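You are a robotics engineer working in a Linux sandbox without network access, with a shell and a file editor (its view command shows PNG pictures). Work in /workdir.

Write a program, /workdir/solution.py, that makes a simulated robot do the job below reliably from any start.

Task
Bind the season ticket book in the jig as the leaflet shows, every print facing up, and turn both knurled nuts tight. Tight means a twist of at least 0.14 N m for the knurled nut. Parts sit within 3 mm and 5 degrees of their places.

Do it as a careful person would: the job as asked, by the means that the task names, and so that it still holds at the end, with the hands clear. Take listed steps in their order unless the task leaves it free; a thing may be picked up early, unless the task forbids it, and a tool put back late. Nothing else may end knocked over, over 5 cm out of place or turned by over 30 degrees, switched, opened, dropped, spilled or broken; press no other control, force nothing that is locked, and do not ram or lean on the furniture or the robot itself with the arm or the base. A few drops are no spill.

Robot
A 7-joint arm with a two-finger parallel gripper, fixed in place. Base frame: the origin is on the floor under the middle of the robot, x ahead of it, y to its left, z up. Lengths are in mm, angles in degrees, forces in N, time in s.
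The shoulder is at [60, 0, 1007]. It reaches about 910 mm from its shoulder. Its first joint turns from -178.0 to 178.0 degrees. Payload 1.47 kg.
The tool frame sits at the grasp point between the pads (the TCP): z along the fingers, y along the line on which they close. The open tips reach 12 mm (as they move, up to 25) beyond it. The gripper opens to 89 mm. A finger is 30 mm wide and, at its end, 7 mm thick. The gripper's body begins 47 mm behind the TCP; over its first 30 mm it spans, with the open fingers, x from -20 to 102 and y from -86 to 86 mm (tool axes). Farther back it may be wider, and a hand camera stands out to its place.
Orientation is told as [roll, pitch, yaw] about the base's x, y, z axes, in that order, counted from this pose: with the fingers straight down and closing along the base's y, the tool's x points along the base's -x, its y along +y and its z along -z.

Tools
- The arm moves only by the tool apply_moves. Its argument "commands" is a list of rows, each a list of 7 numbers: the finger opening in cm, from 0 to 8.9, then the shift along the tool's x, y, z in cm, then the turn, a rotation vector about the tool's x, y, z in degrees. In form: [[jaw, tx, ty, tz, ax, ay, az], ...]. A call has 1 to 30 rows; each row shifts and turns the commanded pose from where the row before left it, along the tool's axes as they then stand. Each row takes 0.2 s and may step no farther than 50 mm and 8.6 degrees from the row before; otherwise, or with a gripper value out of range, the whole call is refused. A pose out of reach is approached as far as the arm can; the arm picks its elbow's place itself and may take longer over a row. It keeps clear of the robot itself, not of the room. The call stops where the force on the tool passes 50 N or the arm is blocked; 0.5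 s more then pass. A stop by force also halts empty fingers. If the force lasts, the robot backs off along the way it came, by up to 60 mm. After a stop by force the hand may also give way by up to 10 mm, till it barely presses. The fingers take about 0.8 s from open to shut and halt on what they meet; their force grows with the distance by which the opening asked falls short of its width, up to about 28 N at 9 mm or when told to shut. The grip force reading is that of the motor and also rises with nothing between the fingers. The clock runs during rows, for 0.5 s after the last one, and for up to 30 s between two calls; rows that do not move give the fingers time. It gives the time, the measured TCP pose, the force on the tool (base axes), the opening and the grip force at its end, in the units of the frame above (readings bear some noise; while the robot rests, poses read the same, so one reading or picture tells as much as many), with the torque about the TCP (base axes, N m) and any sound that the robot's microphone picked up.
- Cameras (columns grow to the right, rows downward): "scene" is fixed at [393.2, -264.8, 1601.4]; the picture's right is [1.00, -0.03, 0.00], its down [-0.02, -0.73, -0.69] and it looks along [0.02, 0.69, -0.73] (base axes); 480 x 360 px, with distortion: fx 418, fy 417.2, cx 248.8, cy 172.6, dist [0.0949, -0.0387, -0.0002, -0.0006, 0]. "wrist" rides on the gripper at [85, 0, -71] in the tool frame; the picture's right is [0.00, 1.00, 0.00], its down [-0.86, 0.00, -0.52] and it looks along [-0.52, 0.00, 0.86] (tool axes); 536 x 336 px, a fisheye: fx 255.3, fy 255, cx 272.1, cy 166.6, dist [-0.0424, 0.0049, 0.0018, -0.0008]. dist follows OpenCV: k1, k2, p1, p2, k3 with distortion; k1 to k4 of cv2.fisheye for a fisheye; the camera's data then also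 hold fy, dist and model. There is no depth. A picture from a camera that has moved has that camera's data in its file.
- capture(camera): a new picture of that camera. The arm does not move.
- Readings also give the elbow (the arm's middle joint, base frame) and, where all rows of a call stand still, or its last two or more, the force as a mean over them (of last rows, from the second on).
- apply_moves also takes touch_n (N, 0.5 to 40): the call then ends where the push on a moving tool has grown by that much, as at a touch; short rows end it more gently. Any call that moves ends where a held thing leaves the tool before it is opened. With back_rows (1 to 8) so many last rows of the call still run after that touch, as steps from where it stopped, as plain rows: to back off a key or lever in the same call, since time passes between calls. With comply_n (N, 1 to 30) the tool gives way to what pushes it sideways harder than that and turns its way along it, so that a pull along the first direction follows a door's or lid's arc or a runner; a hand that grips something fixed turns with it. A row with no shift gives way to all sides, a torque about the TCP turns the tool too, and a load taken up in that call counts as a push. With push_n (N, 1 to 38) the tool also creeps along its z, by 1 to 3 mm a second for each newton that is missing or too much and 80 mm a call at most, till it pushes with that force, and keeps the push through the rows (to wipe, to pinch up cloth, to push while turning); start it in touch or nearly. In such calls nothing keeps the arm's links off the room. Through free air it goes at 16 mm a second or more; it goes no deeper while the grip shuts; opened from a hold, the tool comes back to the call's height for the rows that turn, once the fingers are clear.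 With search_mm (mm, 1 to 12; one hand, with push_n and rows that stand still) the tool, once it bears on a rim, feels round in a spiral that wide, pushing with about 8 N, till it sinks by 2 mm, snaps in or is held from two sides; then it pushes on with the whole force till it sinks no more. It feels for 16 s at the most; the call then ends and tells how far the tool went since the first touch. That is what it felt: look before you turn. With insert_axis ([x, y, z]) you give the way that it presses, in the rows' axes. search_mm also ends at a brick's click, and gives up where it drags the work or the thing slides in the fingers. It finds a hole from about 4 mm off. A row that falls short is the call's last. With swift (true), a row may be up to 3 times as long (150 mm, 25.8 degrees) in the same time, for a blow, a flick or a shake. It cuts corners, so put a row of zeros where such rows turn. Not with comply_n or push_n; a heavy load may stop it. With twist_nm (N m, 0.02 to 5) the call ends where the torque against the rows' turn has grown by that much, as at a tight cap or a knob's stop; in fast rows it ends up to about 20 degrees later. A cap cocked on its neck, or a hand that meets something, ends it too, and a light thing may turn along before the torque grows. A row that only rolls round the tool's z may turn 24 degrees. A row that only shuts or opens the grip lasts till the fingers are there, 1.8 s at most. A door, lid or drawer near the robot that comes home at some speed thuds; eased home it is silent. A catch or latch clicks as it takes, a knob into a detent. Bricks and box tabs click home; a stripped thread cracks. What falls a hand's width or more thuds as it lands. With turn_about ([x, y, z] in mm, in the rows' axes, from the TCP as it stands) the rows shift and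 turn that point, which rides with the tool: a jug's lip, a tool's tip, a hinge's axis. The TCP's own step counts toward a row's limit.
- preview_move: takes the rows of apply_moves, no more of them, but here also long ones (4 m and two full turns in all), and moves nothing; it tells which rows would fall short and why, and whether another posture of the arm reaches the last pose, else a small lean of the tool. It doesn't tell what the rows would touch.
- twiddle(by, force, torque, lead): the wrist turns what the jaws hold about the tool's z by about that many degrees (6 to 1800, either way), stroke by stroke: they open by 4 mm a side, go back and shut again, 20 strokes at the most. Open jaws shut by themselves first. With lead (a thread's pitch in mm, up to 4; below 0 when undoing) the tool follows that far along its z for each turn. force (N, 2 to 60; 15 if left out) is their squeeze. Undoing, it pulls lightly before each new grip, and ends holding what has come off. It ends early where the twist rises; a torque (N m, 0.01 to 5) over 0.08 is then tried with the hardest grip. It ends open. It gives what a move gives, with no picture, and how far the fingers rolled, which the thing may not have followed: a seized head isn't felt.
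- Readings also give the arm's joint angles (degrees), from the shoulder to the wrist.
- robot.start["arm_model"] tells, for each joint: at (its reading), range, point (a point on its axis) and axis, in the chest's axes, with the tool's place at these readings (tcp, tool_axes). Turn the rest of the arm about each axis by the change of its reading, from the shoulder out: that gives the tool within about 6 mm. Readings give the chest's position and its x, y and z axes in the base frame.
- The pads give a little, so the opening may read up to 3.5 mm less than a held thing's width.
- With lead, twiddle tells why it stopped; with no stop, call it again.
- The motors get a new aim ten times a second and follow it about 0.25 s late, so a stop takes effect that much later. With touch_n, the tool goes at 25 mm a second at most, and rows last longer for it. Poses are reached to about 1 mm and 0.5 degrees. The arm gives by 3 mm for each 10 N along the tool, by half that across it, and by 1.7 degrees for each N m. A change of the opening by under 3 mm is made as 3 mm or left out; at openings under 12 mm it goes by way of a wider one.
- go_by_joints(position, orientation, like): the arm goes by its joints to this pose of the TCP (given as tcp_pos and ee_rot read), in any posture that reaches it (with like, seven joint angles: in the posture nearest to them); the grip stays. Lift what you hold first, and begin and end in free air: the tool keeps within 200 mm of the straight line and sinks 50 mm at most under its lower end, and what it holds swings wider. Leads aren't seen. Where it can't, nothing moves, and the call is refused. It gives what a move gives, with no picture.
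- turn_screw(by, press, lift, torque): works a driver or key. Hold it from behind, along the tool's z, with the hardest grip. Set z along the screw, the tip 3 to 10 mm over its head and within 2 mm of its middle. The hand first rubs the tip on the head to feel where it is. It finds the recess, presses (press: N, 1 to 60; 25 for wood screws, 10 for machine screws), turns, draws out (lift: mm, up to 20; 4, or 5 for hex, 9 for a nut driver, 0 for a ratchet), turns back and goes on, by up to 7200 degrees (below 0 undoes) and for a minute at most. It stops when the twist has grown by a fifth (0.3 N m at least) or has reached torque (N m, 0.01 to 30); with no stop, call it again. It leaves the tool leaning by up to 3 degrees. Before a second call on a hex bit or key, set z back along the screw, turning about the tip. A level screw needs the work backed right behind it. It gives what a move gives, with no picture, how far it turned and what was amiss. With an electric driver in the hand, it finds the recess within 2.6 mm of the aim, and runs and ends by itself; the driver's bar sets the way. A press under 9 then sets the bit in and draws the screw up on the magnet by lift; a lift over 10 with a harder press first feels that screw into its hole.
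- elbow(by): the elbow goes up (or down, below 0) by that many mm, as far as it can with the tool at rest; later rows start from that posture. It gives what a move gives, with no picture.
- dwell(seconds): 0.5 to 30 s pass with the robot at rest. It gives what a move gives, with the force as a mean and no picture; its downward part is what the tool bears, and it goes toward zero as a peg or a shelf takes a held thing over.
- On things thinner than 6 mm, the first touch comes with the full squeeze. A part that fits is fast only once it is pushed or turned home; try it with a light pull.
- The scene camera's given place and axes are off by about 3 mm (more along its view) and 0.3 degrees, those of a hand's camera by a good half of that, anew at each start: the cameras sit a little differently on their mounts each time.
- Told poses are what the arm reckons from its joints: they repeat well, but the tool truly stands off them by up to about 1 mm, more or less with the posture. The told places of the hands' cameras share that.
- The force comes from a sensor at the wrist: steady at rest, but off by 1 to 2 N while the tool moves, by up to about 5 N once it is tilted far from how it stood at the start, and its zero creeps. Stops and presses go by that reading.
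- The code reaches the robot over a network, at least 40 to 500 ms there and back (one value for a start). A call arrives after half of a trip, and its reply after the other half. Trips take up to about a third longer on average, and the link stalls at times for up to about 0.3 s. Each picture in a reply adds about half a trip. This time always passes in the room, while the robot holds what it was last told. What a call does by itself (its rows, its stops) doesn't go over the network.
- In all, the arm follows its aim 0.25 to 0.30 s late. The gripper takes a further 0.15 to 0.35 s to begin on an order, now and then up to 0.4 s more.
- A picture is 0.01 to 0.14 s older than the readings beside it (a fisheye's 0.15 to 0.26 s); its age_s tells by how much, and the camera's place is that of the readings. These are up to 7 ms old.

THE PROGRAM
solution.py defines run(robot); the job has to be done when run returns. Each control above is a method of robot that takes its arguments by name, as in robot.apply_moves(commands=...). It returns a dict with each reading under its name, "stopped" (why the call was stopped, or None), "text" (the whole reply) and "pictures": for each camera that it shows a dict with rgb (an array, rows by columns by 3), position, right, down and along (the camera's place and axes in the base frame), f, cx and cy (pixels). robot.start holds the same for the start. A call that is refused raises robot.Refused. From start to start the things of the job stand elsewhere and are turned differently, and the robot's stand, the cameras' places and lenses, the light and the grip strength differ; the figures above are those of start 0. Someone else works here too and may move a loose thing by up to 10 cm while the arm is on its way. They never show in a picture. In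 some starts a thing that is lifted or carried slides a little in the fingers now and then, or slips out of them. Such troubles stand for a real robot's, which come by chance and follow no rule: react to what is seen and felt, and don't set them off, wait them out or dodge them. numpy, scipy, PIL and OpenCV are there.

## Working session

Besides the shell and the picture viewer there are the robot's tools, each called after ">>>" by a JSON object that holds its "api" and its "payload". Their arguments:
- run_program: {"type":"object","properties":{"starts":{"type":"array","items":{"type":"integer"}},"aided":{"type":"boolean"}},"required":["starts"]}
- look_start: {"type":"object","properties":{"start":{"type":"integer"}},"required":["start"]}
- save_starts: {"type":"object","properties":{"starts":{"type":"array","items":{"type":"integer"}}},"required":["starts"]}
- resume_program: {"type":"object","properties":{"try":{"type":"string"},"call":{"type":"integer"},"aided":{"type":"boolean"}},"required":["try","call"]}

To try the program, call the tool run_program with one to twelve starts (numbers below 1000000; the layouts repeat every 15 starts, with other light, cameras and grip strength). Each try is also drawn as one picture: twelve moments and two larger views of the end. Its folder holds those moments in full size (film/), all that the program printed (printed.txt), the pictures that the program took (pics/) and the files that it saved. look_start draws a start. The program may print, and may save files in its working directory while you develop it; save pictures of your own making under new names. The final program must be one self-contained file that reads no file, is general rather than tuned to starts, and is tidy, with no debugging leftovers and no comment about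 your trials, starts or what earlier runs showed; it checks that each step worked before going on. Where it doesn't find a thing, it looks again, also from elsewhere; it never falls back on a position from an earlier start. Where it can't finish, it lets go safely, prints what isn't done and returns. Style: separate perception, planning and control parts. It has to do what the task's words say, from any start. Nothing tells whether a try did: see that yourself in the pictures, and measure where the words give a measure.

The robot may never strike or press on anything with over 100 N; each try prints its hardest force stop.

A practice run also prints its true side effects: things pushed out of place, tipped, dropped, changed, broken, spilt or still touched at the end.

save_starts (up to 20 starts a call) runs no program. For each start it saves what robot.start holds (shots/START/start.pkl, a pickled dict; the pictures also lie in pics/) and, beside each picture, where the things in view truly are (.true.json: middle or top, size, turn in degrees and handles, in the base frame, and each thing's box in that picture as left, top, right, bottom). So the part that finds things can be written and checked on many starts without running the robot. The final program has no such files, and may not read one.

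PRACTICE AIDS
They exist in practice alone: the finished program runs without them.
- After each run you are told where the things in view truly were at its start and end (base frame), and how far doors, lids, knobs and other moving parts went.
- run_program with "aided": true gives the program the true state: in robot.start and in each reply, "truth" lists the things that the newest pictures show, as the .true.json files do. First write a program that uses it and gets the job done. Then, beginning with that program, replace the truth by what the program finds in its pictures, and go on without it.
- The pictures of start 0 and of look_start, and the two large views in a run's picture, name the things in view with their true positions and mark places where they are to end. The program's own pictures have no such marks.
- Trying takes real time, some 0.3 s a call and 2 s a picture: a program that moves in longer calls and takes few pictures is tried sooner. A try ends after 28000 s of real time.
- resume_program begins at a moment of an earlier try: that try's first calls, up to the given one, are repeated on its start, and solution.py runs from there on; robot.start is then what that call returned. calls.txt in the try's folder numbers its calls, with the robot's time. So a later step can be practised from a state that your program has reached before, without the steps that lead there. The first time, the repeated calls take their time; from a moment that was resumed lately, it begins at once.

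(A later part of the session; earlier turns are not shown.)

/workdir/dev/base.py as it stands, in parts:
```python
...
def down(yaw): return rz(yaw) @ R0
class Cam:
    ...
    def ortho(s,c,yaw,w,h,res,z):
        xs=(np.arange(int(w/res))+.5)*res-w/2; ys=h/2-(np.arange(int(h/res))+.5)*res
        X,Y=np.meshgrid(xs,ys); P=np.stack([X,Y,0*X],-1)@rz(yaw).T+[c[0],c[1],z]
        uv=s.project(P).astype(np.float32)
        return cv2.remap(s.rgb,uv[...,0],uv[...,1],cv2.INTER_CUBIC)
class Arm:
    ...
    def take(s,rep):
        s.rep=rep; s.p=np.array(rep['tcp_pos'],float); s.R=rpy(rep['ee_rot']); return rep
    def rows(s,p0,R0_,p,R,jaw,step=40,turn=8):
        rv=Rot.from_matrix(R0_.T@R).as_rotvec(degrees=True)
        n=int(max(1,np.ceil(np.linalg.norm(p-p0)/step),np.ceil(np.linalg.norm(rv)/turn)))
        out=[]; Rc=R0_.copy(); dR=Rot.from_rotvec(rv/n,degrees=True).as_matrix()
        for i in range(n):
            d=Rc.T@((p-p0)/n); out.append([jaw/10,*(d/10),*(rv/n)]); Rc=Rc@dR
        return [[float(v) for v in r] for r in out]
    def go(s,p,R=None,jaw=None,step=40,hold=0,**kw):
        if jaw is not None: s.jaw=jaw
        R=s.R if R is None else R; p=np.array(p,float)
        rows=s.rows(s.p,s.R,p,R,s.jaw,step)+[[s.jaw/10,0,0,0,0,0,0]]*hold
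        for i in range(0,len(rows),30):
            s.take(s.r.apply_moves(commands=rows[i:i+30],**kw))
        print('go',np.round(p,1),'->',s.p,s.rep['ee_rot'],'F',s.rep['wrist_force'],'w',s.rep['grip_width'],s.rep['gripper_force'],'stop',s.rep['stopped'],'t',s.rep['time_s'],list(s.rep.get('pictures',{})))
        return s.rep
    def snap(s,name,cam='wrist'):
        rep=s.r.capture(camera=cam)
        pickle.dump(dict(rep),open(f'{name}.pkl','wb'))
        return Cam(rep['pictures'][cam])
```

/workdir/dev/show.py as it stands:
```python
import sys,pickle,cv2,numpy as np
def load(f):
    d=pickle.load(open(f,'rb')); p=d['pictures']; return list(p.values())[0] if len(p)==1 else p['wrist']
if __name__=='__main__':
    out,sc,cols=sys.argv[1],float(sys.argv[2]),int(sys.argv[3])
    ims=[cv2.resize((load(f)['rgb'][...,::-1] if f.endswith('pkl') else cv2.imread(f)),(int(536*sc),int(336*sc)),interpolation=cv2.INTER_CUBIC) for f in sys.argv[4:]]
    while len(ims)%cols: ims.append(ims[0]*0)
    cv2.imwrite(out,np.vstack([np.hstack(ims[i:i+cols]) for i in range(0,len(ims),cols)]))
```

View /workdir/v/a.png

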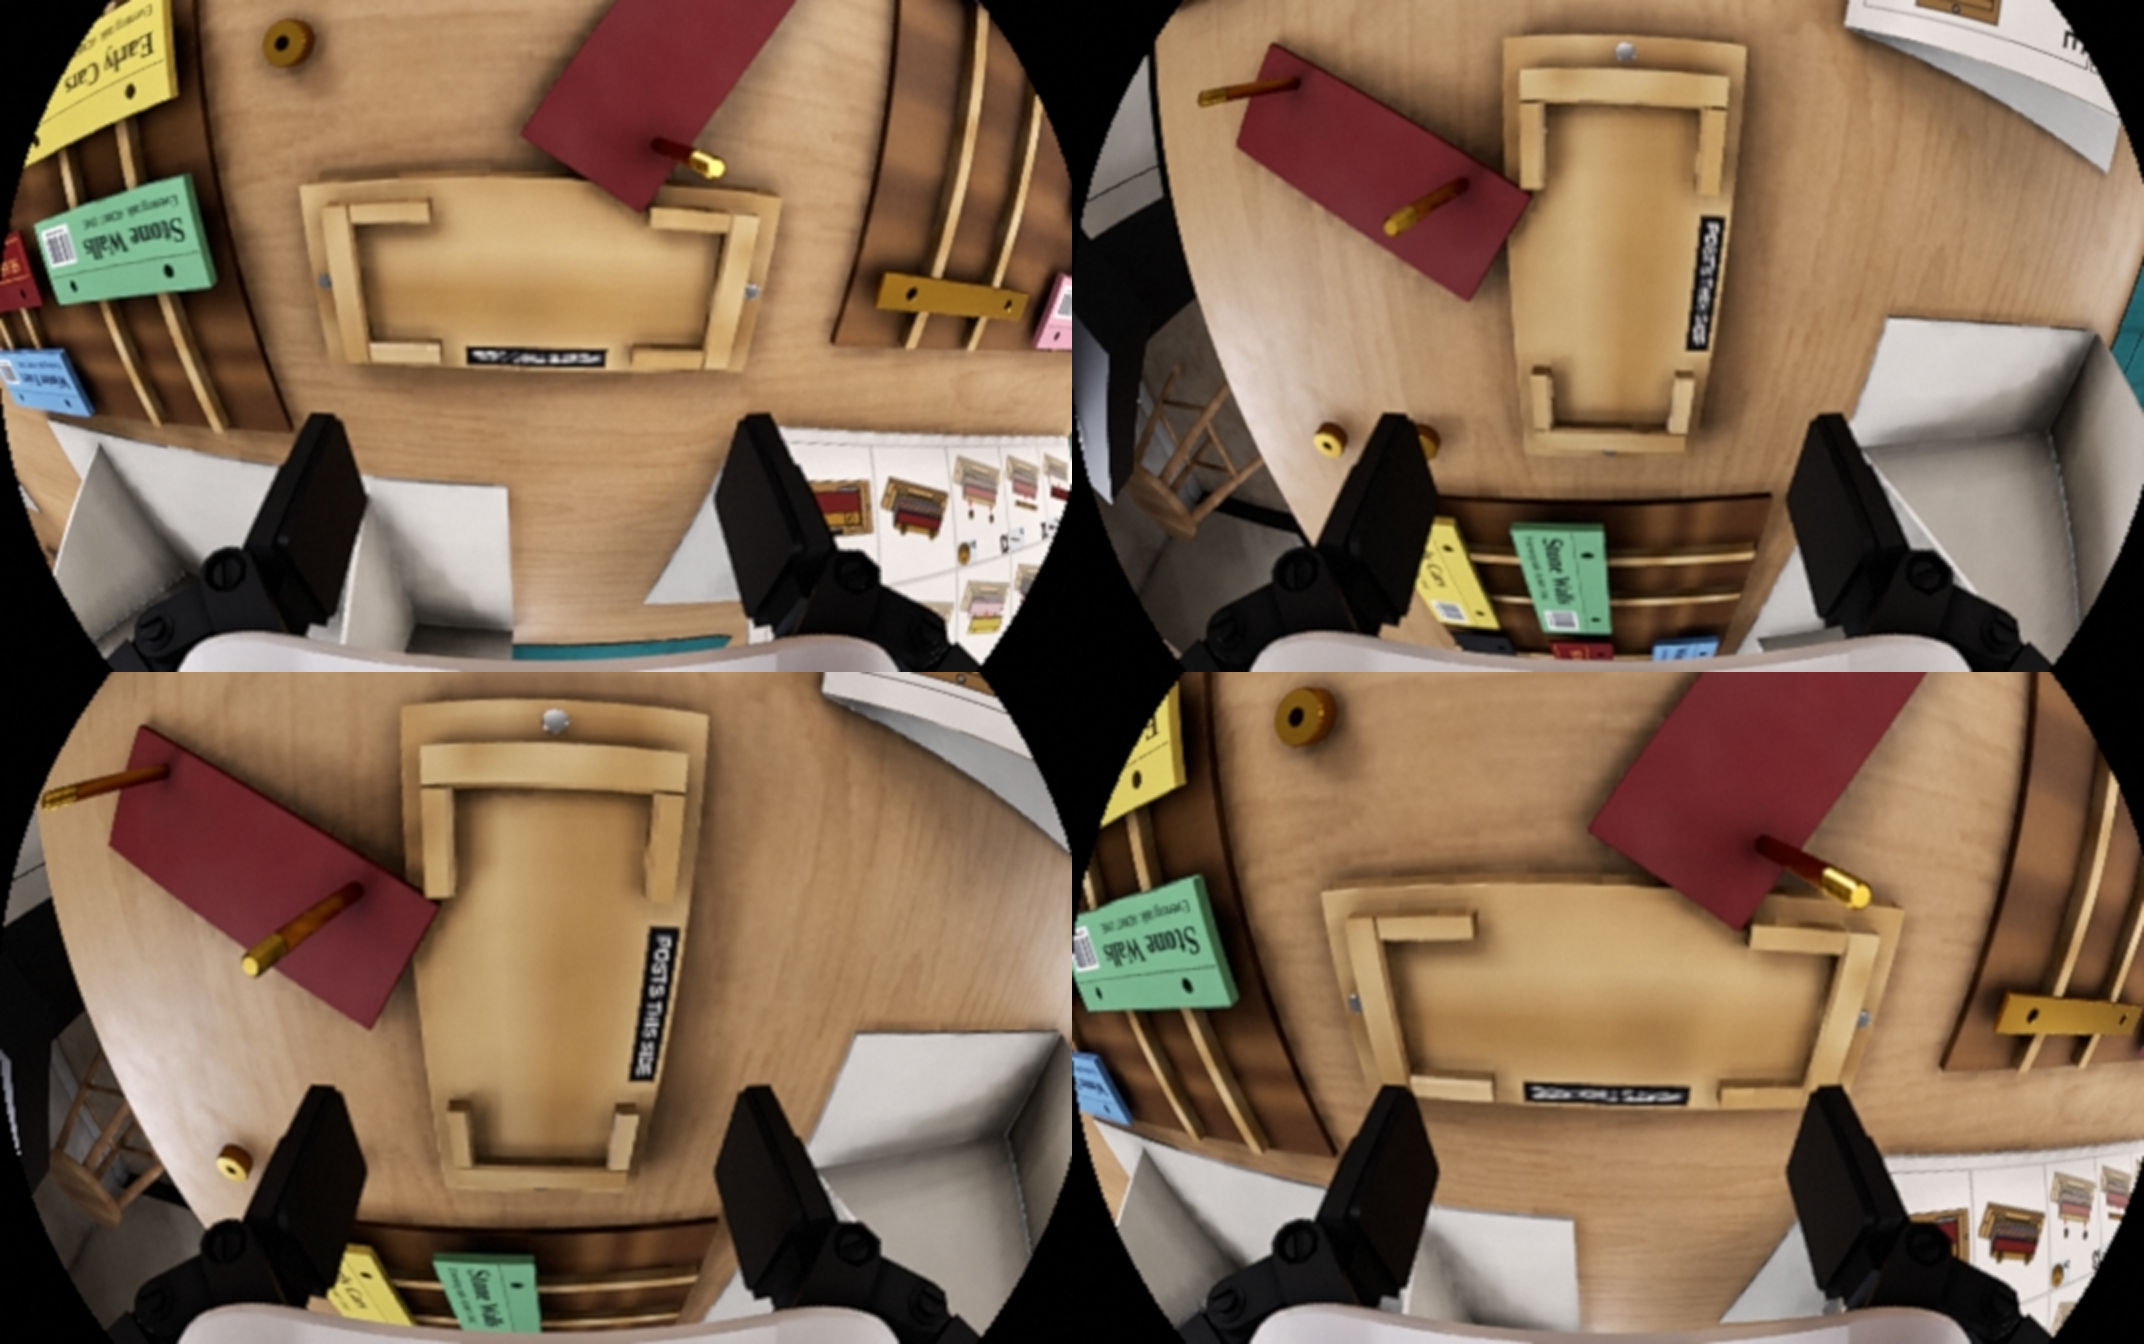

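View /workdir/v/b.png

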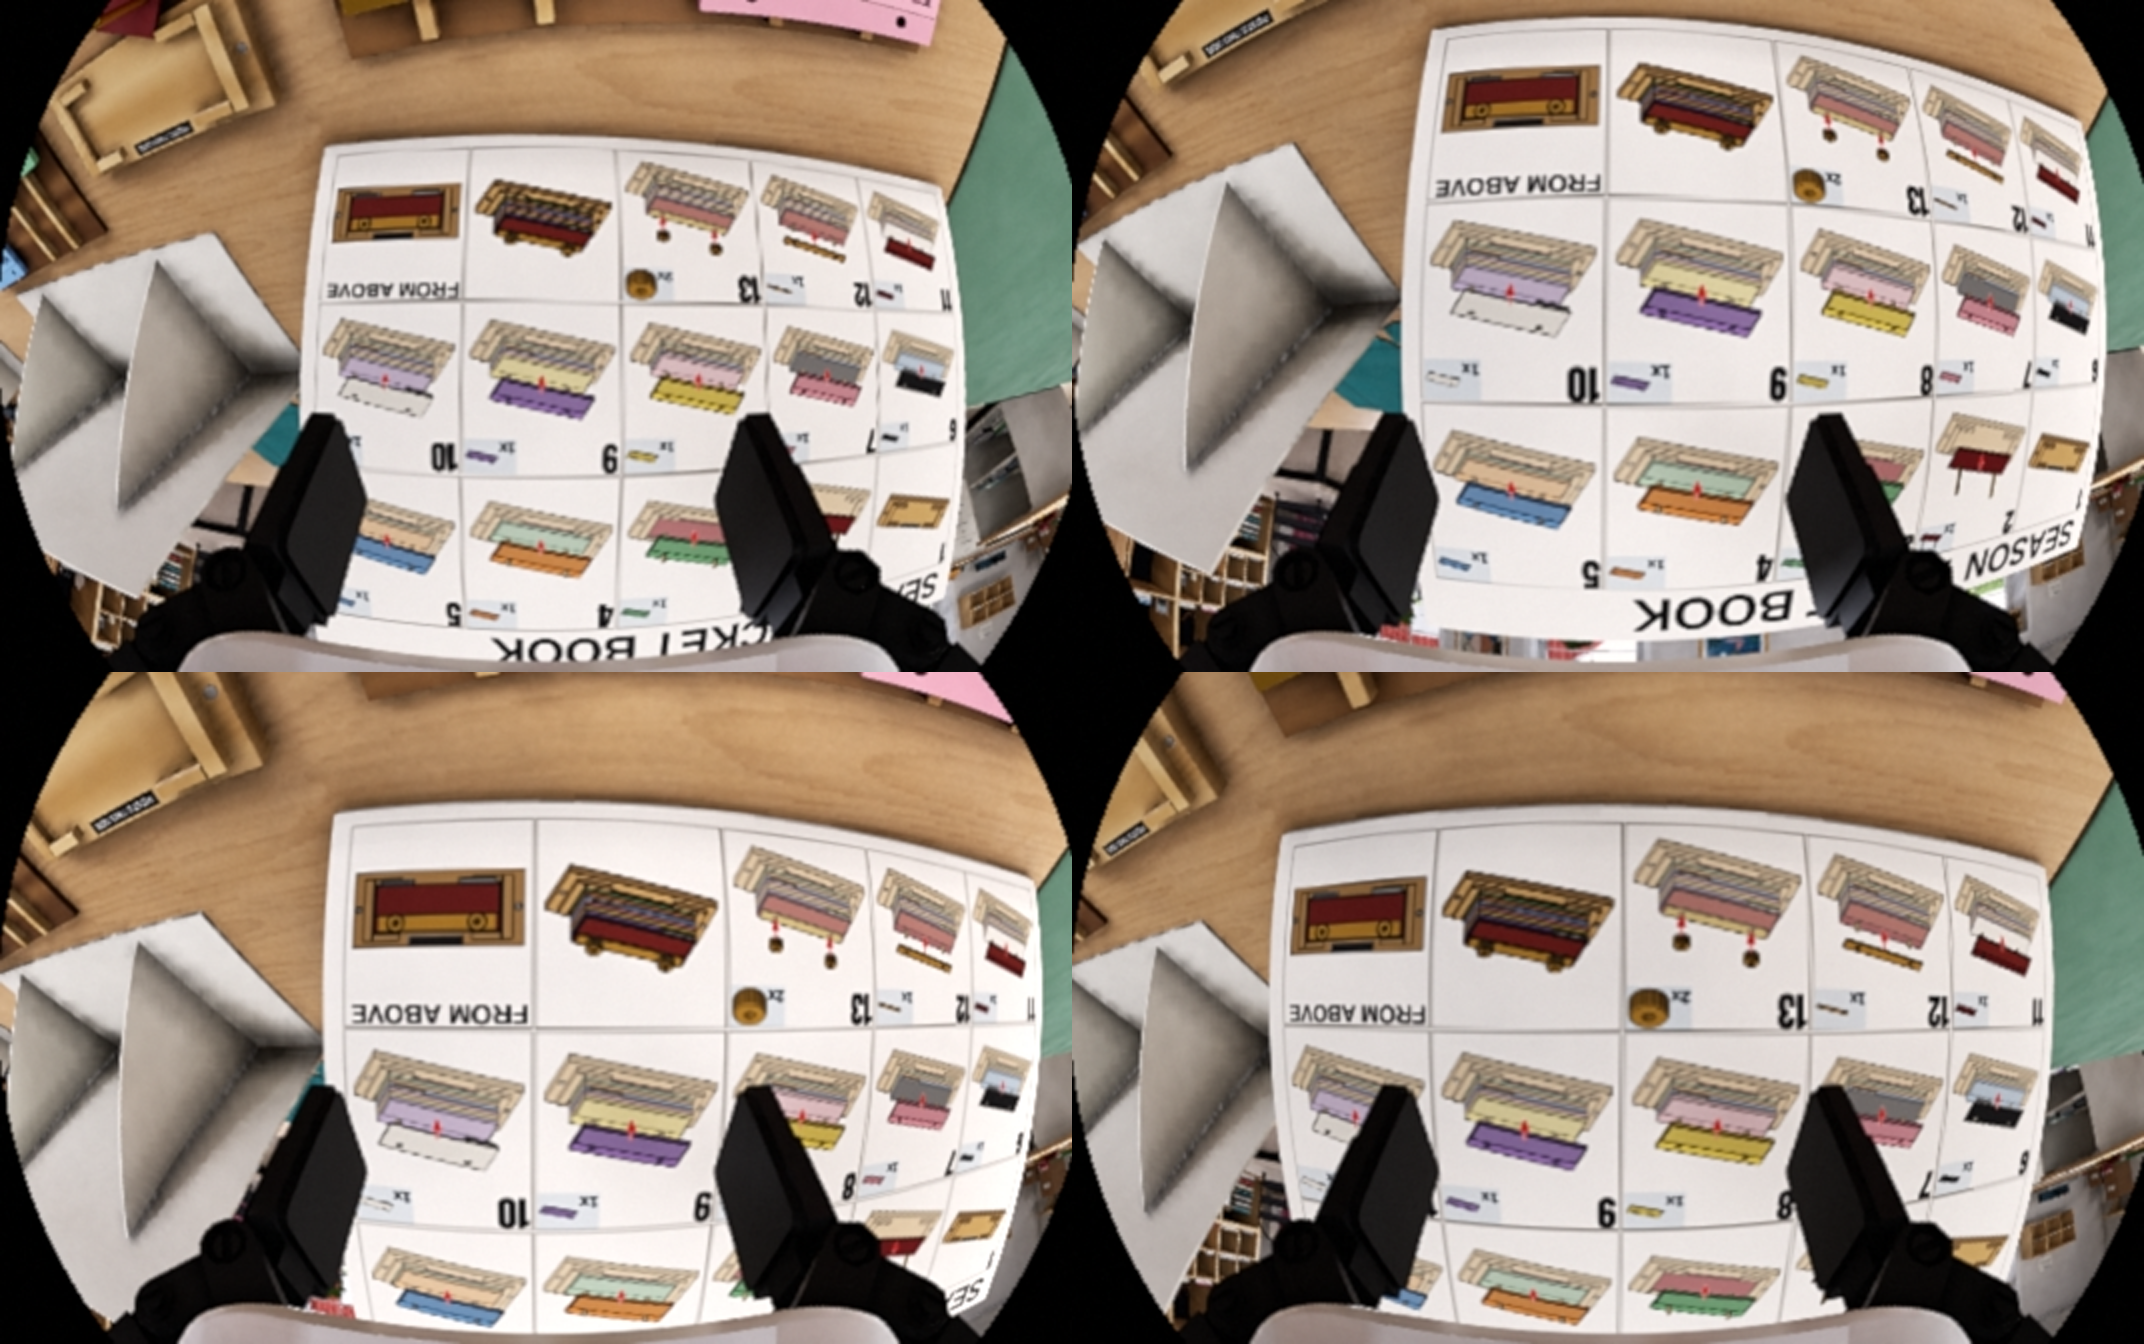

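```bash
cd /workdir; cat runs/003_start0/printed.txt | head -3 | cut -c1-1500; python3 - <<'E'
import sys; sys.path.insert(0,'/workdir/dev')
from base import *
from show import load
for n in ['l0','l3','l4','j2']:
    d=pickle.load(open(f'runs/003_start0/{n}.pkl','rb')); print(d['tcp_pos'],d['joint angles']); 
print(d.keys()); print(d['text']); print(d.get('truth'))
ims=[]
for n in ['j1','j2','j3','j4']:
    c=Cam(load(f'runs/003_start0/{n}.pkl'))
    ims.append(c.ortho((392,540),-43,220,130,0.22,748)[...,::-1])
cv2.imwrite('v/a.png',np.vstack([np.hstack(ims[:2]),np.hstack(ims[2:])]))
E
```

```text
[{'name': 'back cover', 'centre': [284.0, 500.0, 776.0], 'size': [140.0, 52.0, 60.0], 'yaw': 13.0, 'tilt': 5, 'foot_top_z': [740.0, 812.0]}, {'name': 'green ticket pad', 'centre': [532.0, 367.0, 758.0], 'size': [140.0, 52.0, 6.0], 'yaw': -42.0, 'tilt': 0, 'foot_top_z': [755.0, 761.0]}, {'name': 'orange ticket pad', 'centre': [-9.0, 687.0, 758.0], 'size': [140.0, 52.0, 6.0], 'yaw': -45.0, 'tilt': 0, 'foot_top_z': [755.0, 761.0]}, {'name': 'blue ticket pad', 'centre': [717.0, 319.0, 758.0], 'size': [140.0, 52.0, 6.0], 'yaw': -42.0, 'tilt': 0, 'foot_top_z': [755.0, 761.0]}, {'name': 'black divider', 'centre': [599.0, 186.0, 756.0], 'size': [140.0, 59.0, 2.0], 'yaw': -42.0, 'tilt': 0, 'foot_top_z': [755.0, 757.0]}, {'name': 'pink ticket pad', 'centre': [115.0, 810.0, 758.0], 'size': [140.0, 52.0, 6.0], 'yaw': -45.0, 'tilt': 0, 'foot_top_z': [755.0, 761.0]}, {'name': 'yellow ticket pad', 'centre': [474.0, 302.0, 758.0], 'size': [140.0, 52.0, 6.0], 'yaw': -42.0, 'tilt': 0, 'foot_top_z': [755.0, 761.0]}, {'name': 'purple ticket pad', 'centre': [111.0, 567.0, 758.0], 'size': [140.0, 52.0, 6.0], 'yaw': -45.0, 'tilt': 0, 'foot_top_z': [755.0, 761.0]}, {'name': 'white divider', 'centre':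 [51.0, 746.0, 756.0], 'size': [140.0, 59.0, 2.0], 'yaw': -45.0, 'tilt': 0, 'foot_top_z': [755.0, 757.0]}, {'name': 'front cover', 'centre': [659.0, 254.0, 756.0], 'size': [140.0, 52.0, 3.0], 'yaw': -42.0, 'tilt': 0, 'foot_top_z': [755.0, 758.0]}, {'name': 'binding strap', 'centre': [235.0, 689.0, 756.0]
go [330. 480. 960.] -> [330.2 479.6 959.5] [-0.1, 0.4, 46.9] F [0.3, 0.1, -0.5] w 88.8 0.0 stop None t 1.9 []
time_s: 1.9Traceback (most recent call last):
  File "<stdin>", line 5, in <module>
KeyError: 'tcp_pos'
```

View /workdir/v/a.png

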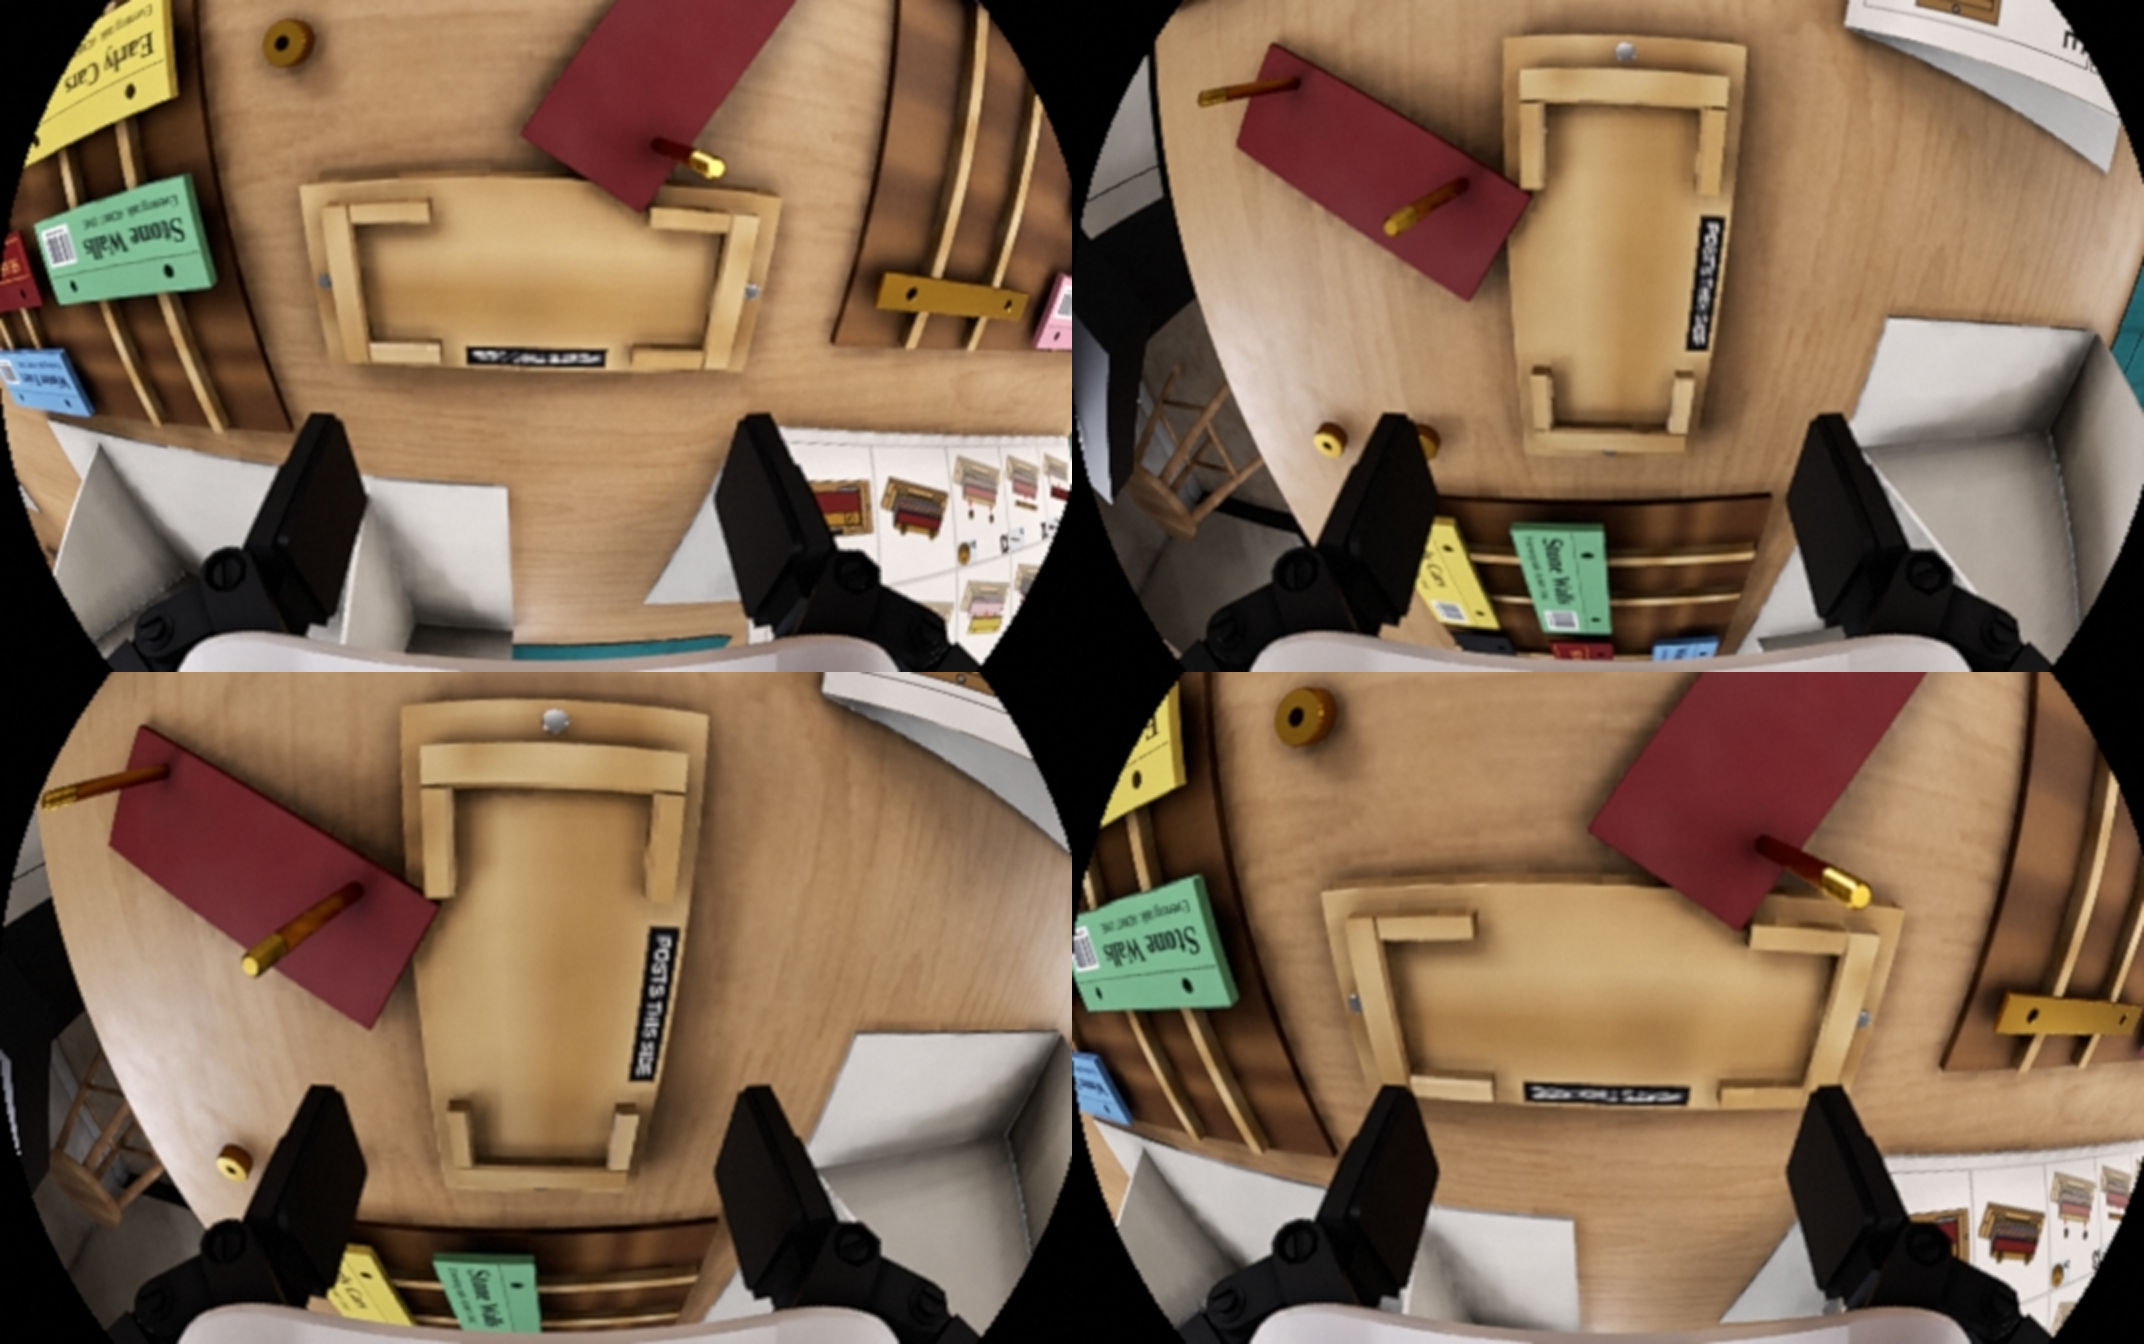

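```bash
cd /workdir; python3 - <<'E'
import sys; sys.path.insert(0,'/workdir/dev')
from base import *
from show import load
d=pickle.load(open(f'runs/003_start0/j2.pkl','rb'))
print(d.keys()); print(d['text']); print(d.get('truth')); print({k:v for k,v in d['pictures']['wrist'].items() if k!='rgb'})
ims=[]
for n in ['j1','j2','j3','j4']:
    c=Cam(load(f'runs/003_start0/{n}.pkl'))
    ims.append(c.ortho((392,540),-43,220,130,0.22,748)[...,::-1])
cv2.imwrite('v/a.png',np.vstack([np.hstack(ims[:2]),np.hstack(ims[2:])]))
E
```

```text
dict_keys(['stopped', 'text', 'taken', 'truth', 'pictures'])
taken
[{'name': 'back cover', 'centre': [284.0, 500.0, 776.0], 'size': [140.0, 52.0, 60.0], 'yaw': 13.0, 'tilt': 5, 'foot_top_z': [740.0, 812.0]}, {'name': 'green ticket pad', 'centre': [532.0, 367.0, 758.0], 'size': [140.0, 52.0, 6.0], 'yaw': -42.0, 'tilt': 0, 'foot_top_z': [755.0, 761.0]}, {'name': 'orange ticket pad', 'centre': [-9.0, 687.0, 758.0], 'size': [140.0, 52.0, 6.0], 'yaw': -45.0, 'tilt': 0, 'foot_top_z': [755.0, 761.0]}, {'name': 'blue ticket pad', 'centre': [717.0, 319.0, 758.0], 'size': [140.0, 52.0, 6.0], 'yaw': -42.0, 'tilt': 0, 'foot_top_z': [755.0, 761.0]}, {'name': 'black divider', 'centre': [599.0, 186.0, 756.0], 'size': [140.0, 59.0, 2.0], 'yaw': -42.0, 'tilt': 0, 'foot_top_z': [755.0, 757.0]}, {'name': 'pink ticket pad', 'centre': [115.0, 810.0, 758.0], 'size': [140.0, 52.0, 6.0], 'yaw': -45.0, 'tilt': 0, 'foot_top_z': [755.0, 761.0]}, {'name': 'yellow ticket pad', 'centre': [474.0, 302.0, 758.0], 'size': [140.0, 52.0, 6.0], 'yaw': -42.0, 'tilt': 0, 'foot_top_z': [755.0, 761.0]}, {'name': 'purple ticket pad', 'centre': [111.0, 567.0, 758.0], 'size': [140.0, 52.0, 6.0], 'yaw': -45.0, 'tilt': 0, 'foot_top_z': [755.0, 761.0]}, {'name': 'white divider', 'centre':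 [51.0, 746.0, 756.0], 'size': [140.0, 59.0, 2.0], 'yaw': -45.0, 'tilt': 0, 'foot_top_z': [755.0, 757.0]}, {'name': 'front cover', 'centre': [659.0, 254.0, 756.0], 'size': [140.0, 52.0, 3.0], 'yaw': -42.0, 'tilt': 0, 'foot_top_z': [755.0, 758.0]}, {'name': 'binding strap', 'centre': [235.0, 689.0, 756.0], 'size': [132.0, 18.0, 3.0], 'yaw': -45.0, 'tilt': 0, 'foot_top_z': [755.0, 758.0]}, {'name': 'knurled nut', 'centre': [355.0, 349.0, 745.0], 'size': [20.0, 20.0, 11.0], 'yaw': 116.0, 'tilt': 0, 'foot_top_z': [740.0, 751.0]}, {'name': 'knurled nut', 'centre': [394.0, 397.0, 745.0], 'size': [20.0, 20.0, 11.0], 'yaw': -77.0, 'tilt': 0, 'foot_top_z': [740.0, 751.0]}, {'name': 'ribbed board', 'centre': [596.0, 310.0, 747.0], 'size': [320.0, 250.0, 15.0], 'yaw': -42.0, 'tilt': 0, 'foot_top_z': [740.0, 755.0]}, {'name': 'box leaflet', 'centre': [715.0, 538.0, 873.0], 'size': [420.0, 193.0, 265.0], 'yaw': 135.0, 'tilt': 0, 'foot_top_z': [740.0, 1005.0]}, {'name': 'ribbed board', 'centre': [113.0, 688.0, 747.0], 'size': [320.0, 250.0, 15.0], 'yaw': -45.0, 'tilt': 0, 'foot_top_z': [740.0, 755.0]}]
{'position': array([332.5, 595.9, 931.5]), 'right': array([ 0.6794,  0.7339, -0.0012]), 'down': array([ 0.6283, -0.5807,  0.5178]), 'along': array([ 0.3793, -0.3524, -0.8556]), 'f': 255.3, 'cx': 272.1, 'cy': 166.6, 'fy': 255.0, 'dist': array([-0.0424,  0.0049,  0.0018, -0.0008]), 'model': 'fisheye', 'age_s': 0.234}
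```

View /workdir/v/a.png

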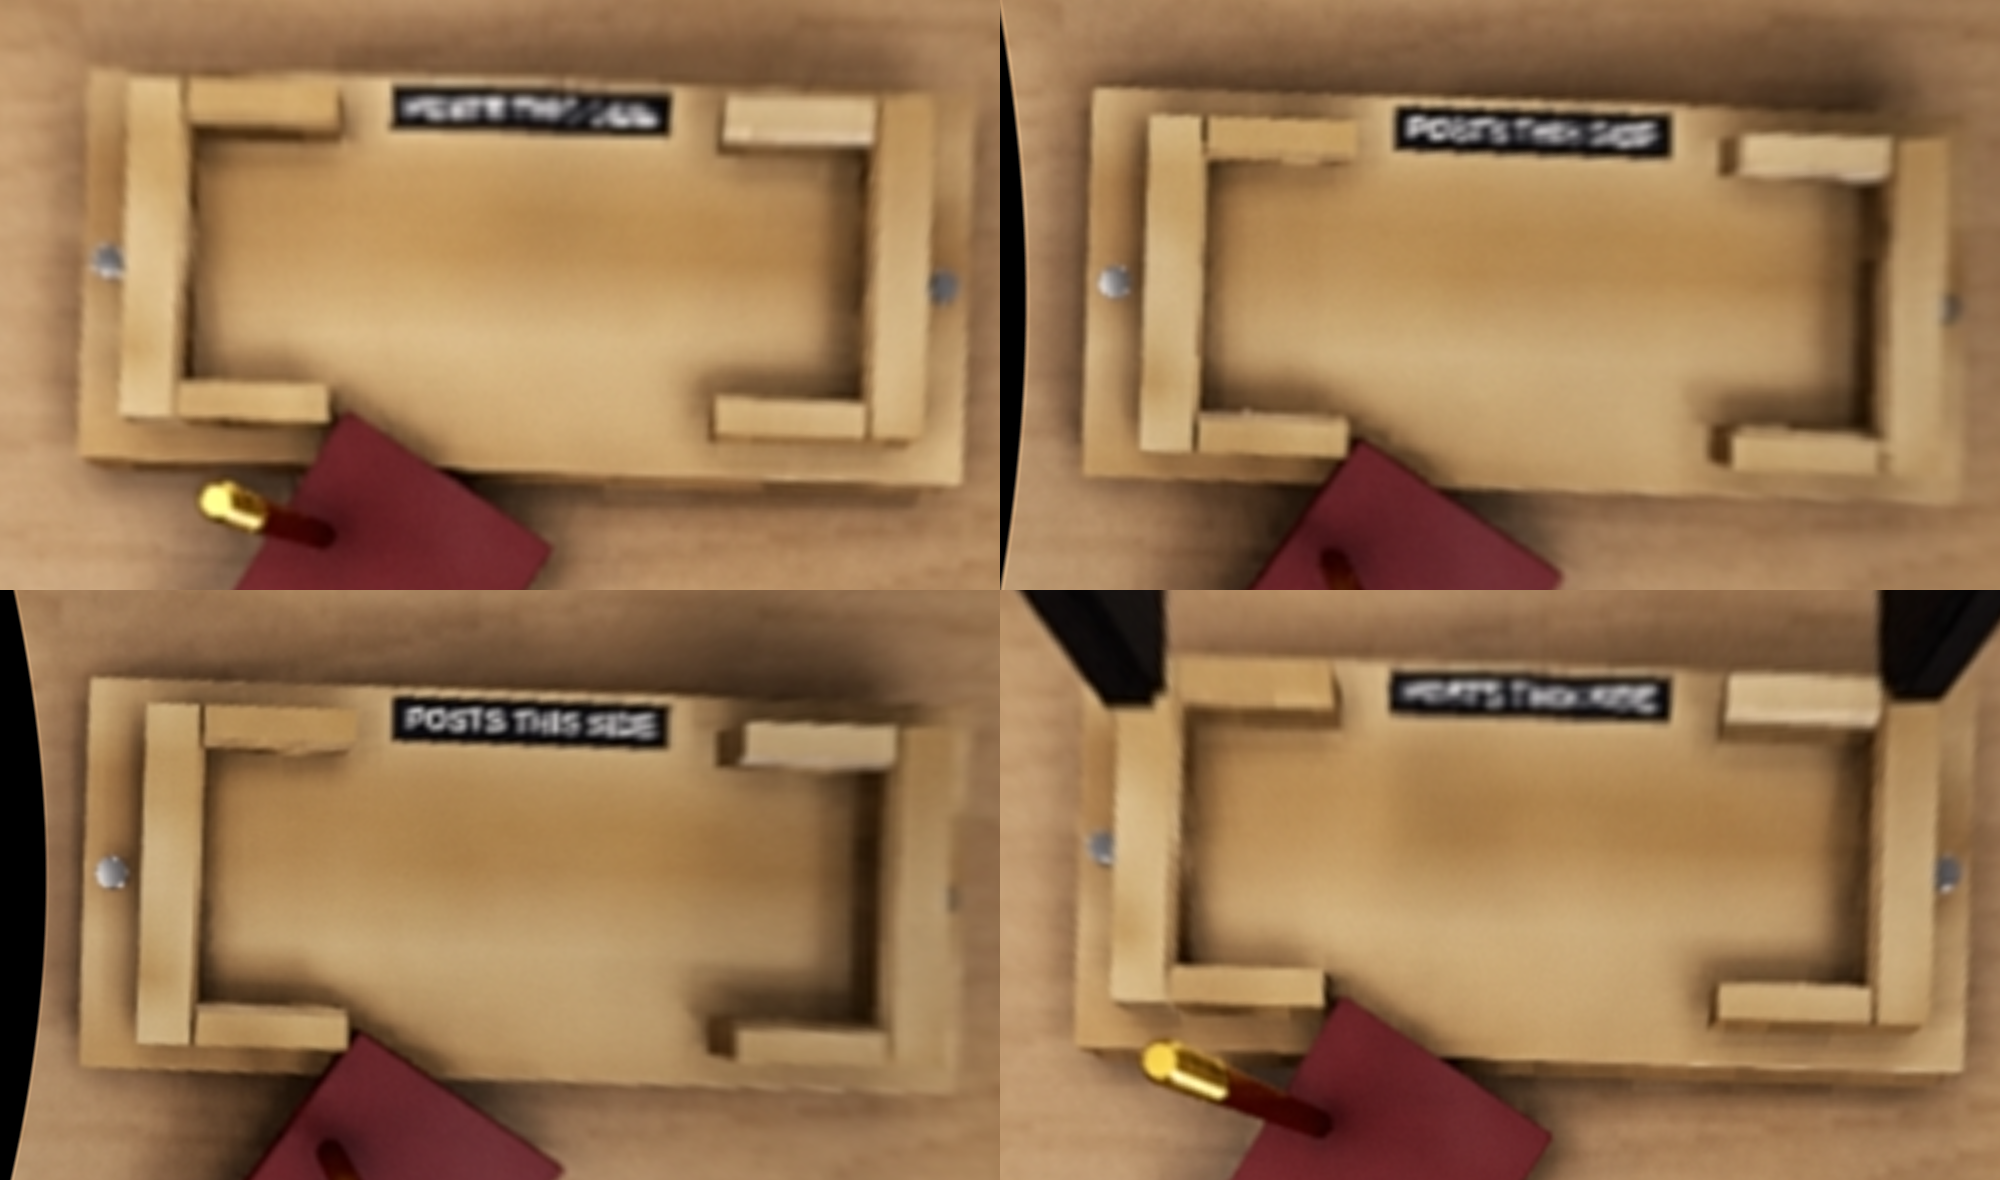

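```bash
cd /workdir; python3 - <<'E'
import sys; sys.path.insert(0,'/workdir/dev')
from base import *
ims=[]
for s in range(15):
    d=pickle.load(open(f'shots/{s}/start.pkl','rb'))
    c=Cam(d['pictures']['scene'])
    ims.append(c.ortho((400,450) if s!=2 else (600,50),-45 if s!=2 else -90,1300,600,2,755)[...,::-1])
cv2.imwrite('v/a.png',np.vstack([np.hstack(ims[i:i+3]) for i in range(0,15,3)]))
E
```

```text
(no output)
```

View /workdir/v/a.png

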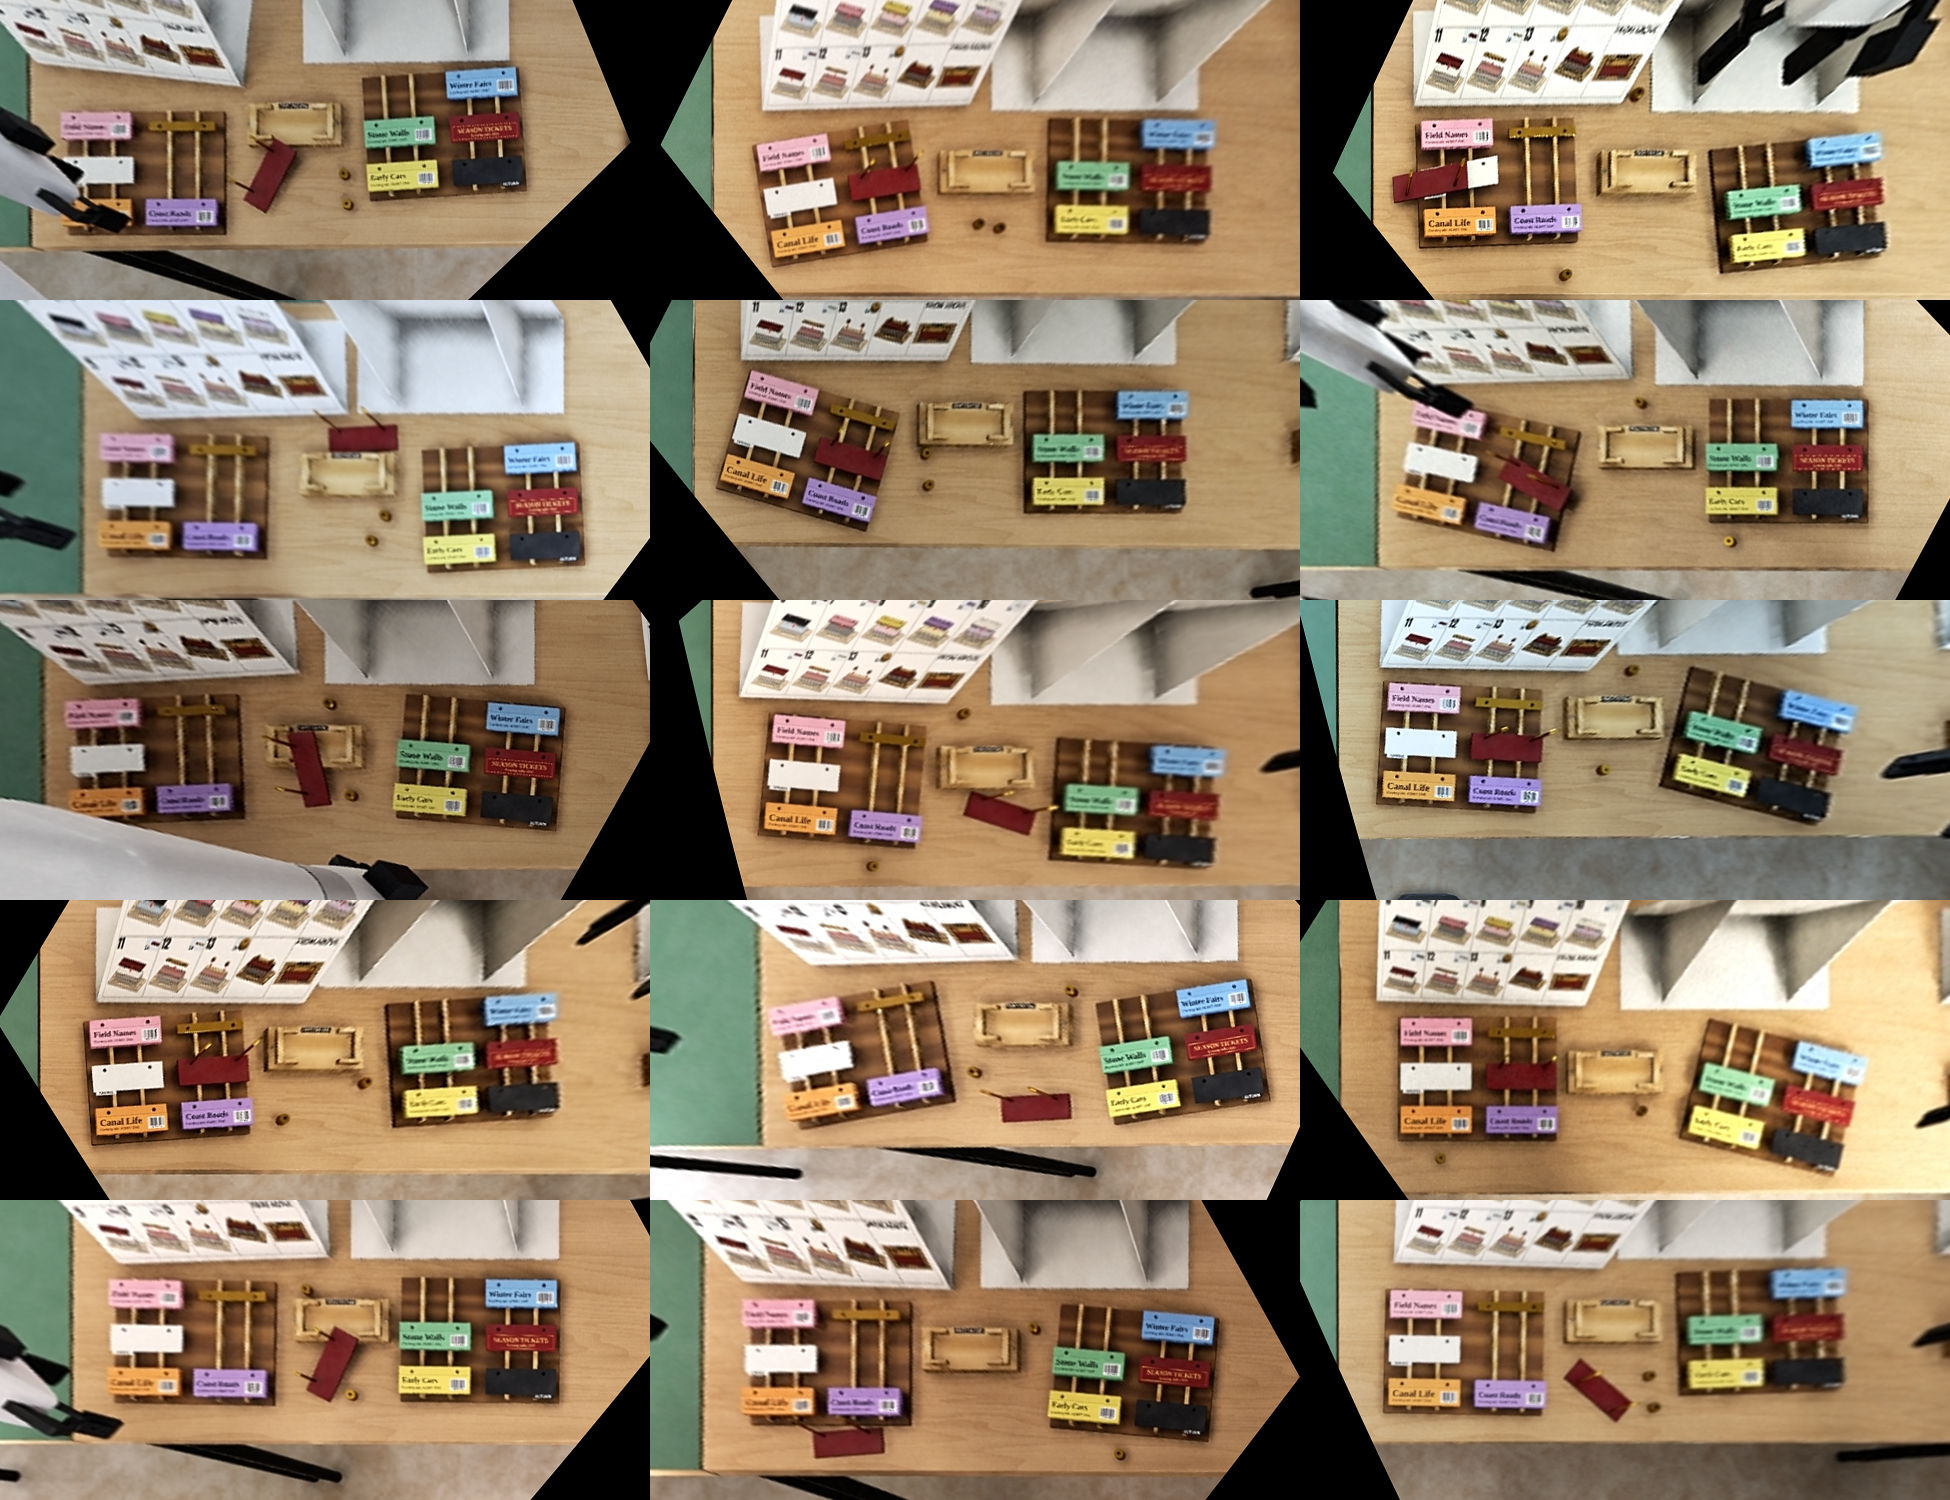

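```bash
cd /workdir/dev; cat > e2.py <<'E'
def run(robot):
    a=Arm(robot)
    def raw(rows,**kw):
        p0=a.p.copy(); R=a.R.copy()
        a.take(robot.apply_moves(commands=rows,**kw))
        print('raw',rows[0],len(rows),kw,'d',np.round(R.T@(a.p-p0),2),a.p,a.rep['ee_rot'],'F',a.rep['wrist_force'],'w',a.rep['grip_width'],a.rep['gripper_force'],a.rep['stopped'],a.rep['time_s'])
    Z=lambda j:[j,0,0,0,0,0,0]
    a.go([330,410,900],down(-45))
    for i in range(3): raw([Z(8.9)])
    a.take(robot.dwell(seconds=1)); print(a.p,a.rep['ee_rot'])
    for d in [0.02,0.02,0.02,0.05,0.05,-0.05,-0.05,0.1,-0.1,0.3,-0.3]:
        raw([[8.9,d,0,0,0,0,0],Z(8.9)])
    for d in [0.02,0.02,0.05,-0.05,-0.05,0.1,-0.1]:
        raw([[8.9,0,d,0,0,0,0],Z(8.9)])
    for d in [0.1,0.1,0.3,-0.3,-0.3,1,-1]:
        raw([[8.9,0,0,0,0,0,d],Z(8.9)])
    for w in [8.9,7,6,5.2,4,3,2,1.2,0.6,0]:
        a.go([310,410,780],down(-45),jaw=w*10,hold=4)
        raw([[w,0,0,0.2,0,0,0]]*20,touch_n=2)
        print(a.rep['text'] if w==8.9 else '')
        raw([Z(w)]*3)
        a.go([310,410,780],down(-45),jaw=w*10)
        a.snap(f'w{int(w*10)}')
E
cat base.py e2.py > ../solution.py
```

```text
(no output)
```

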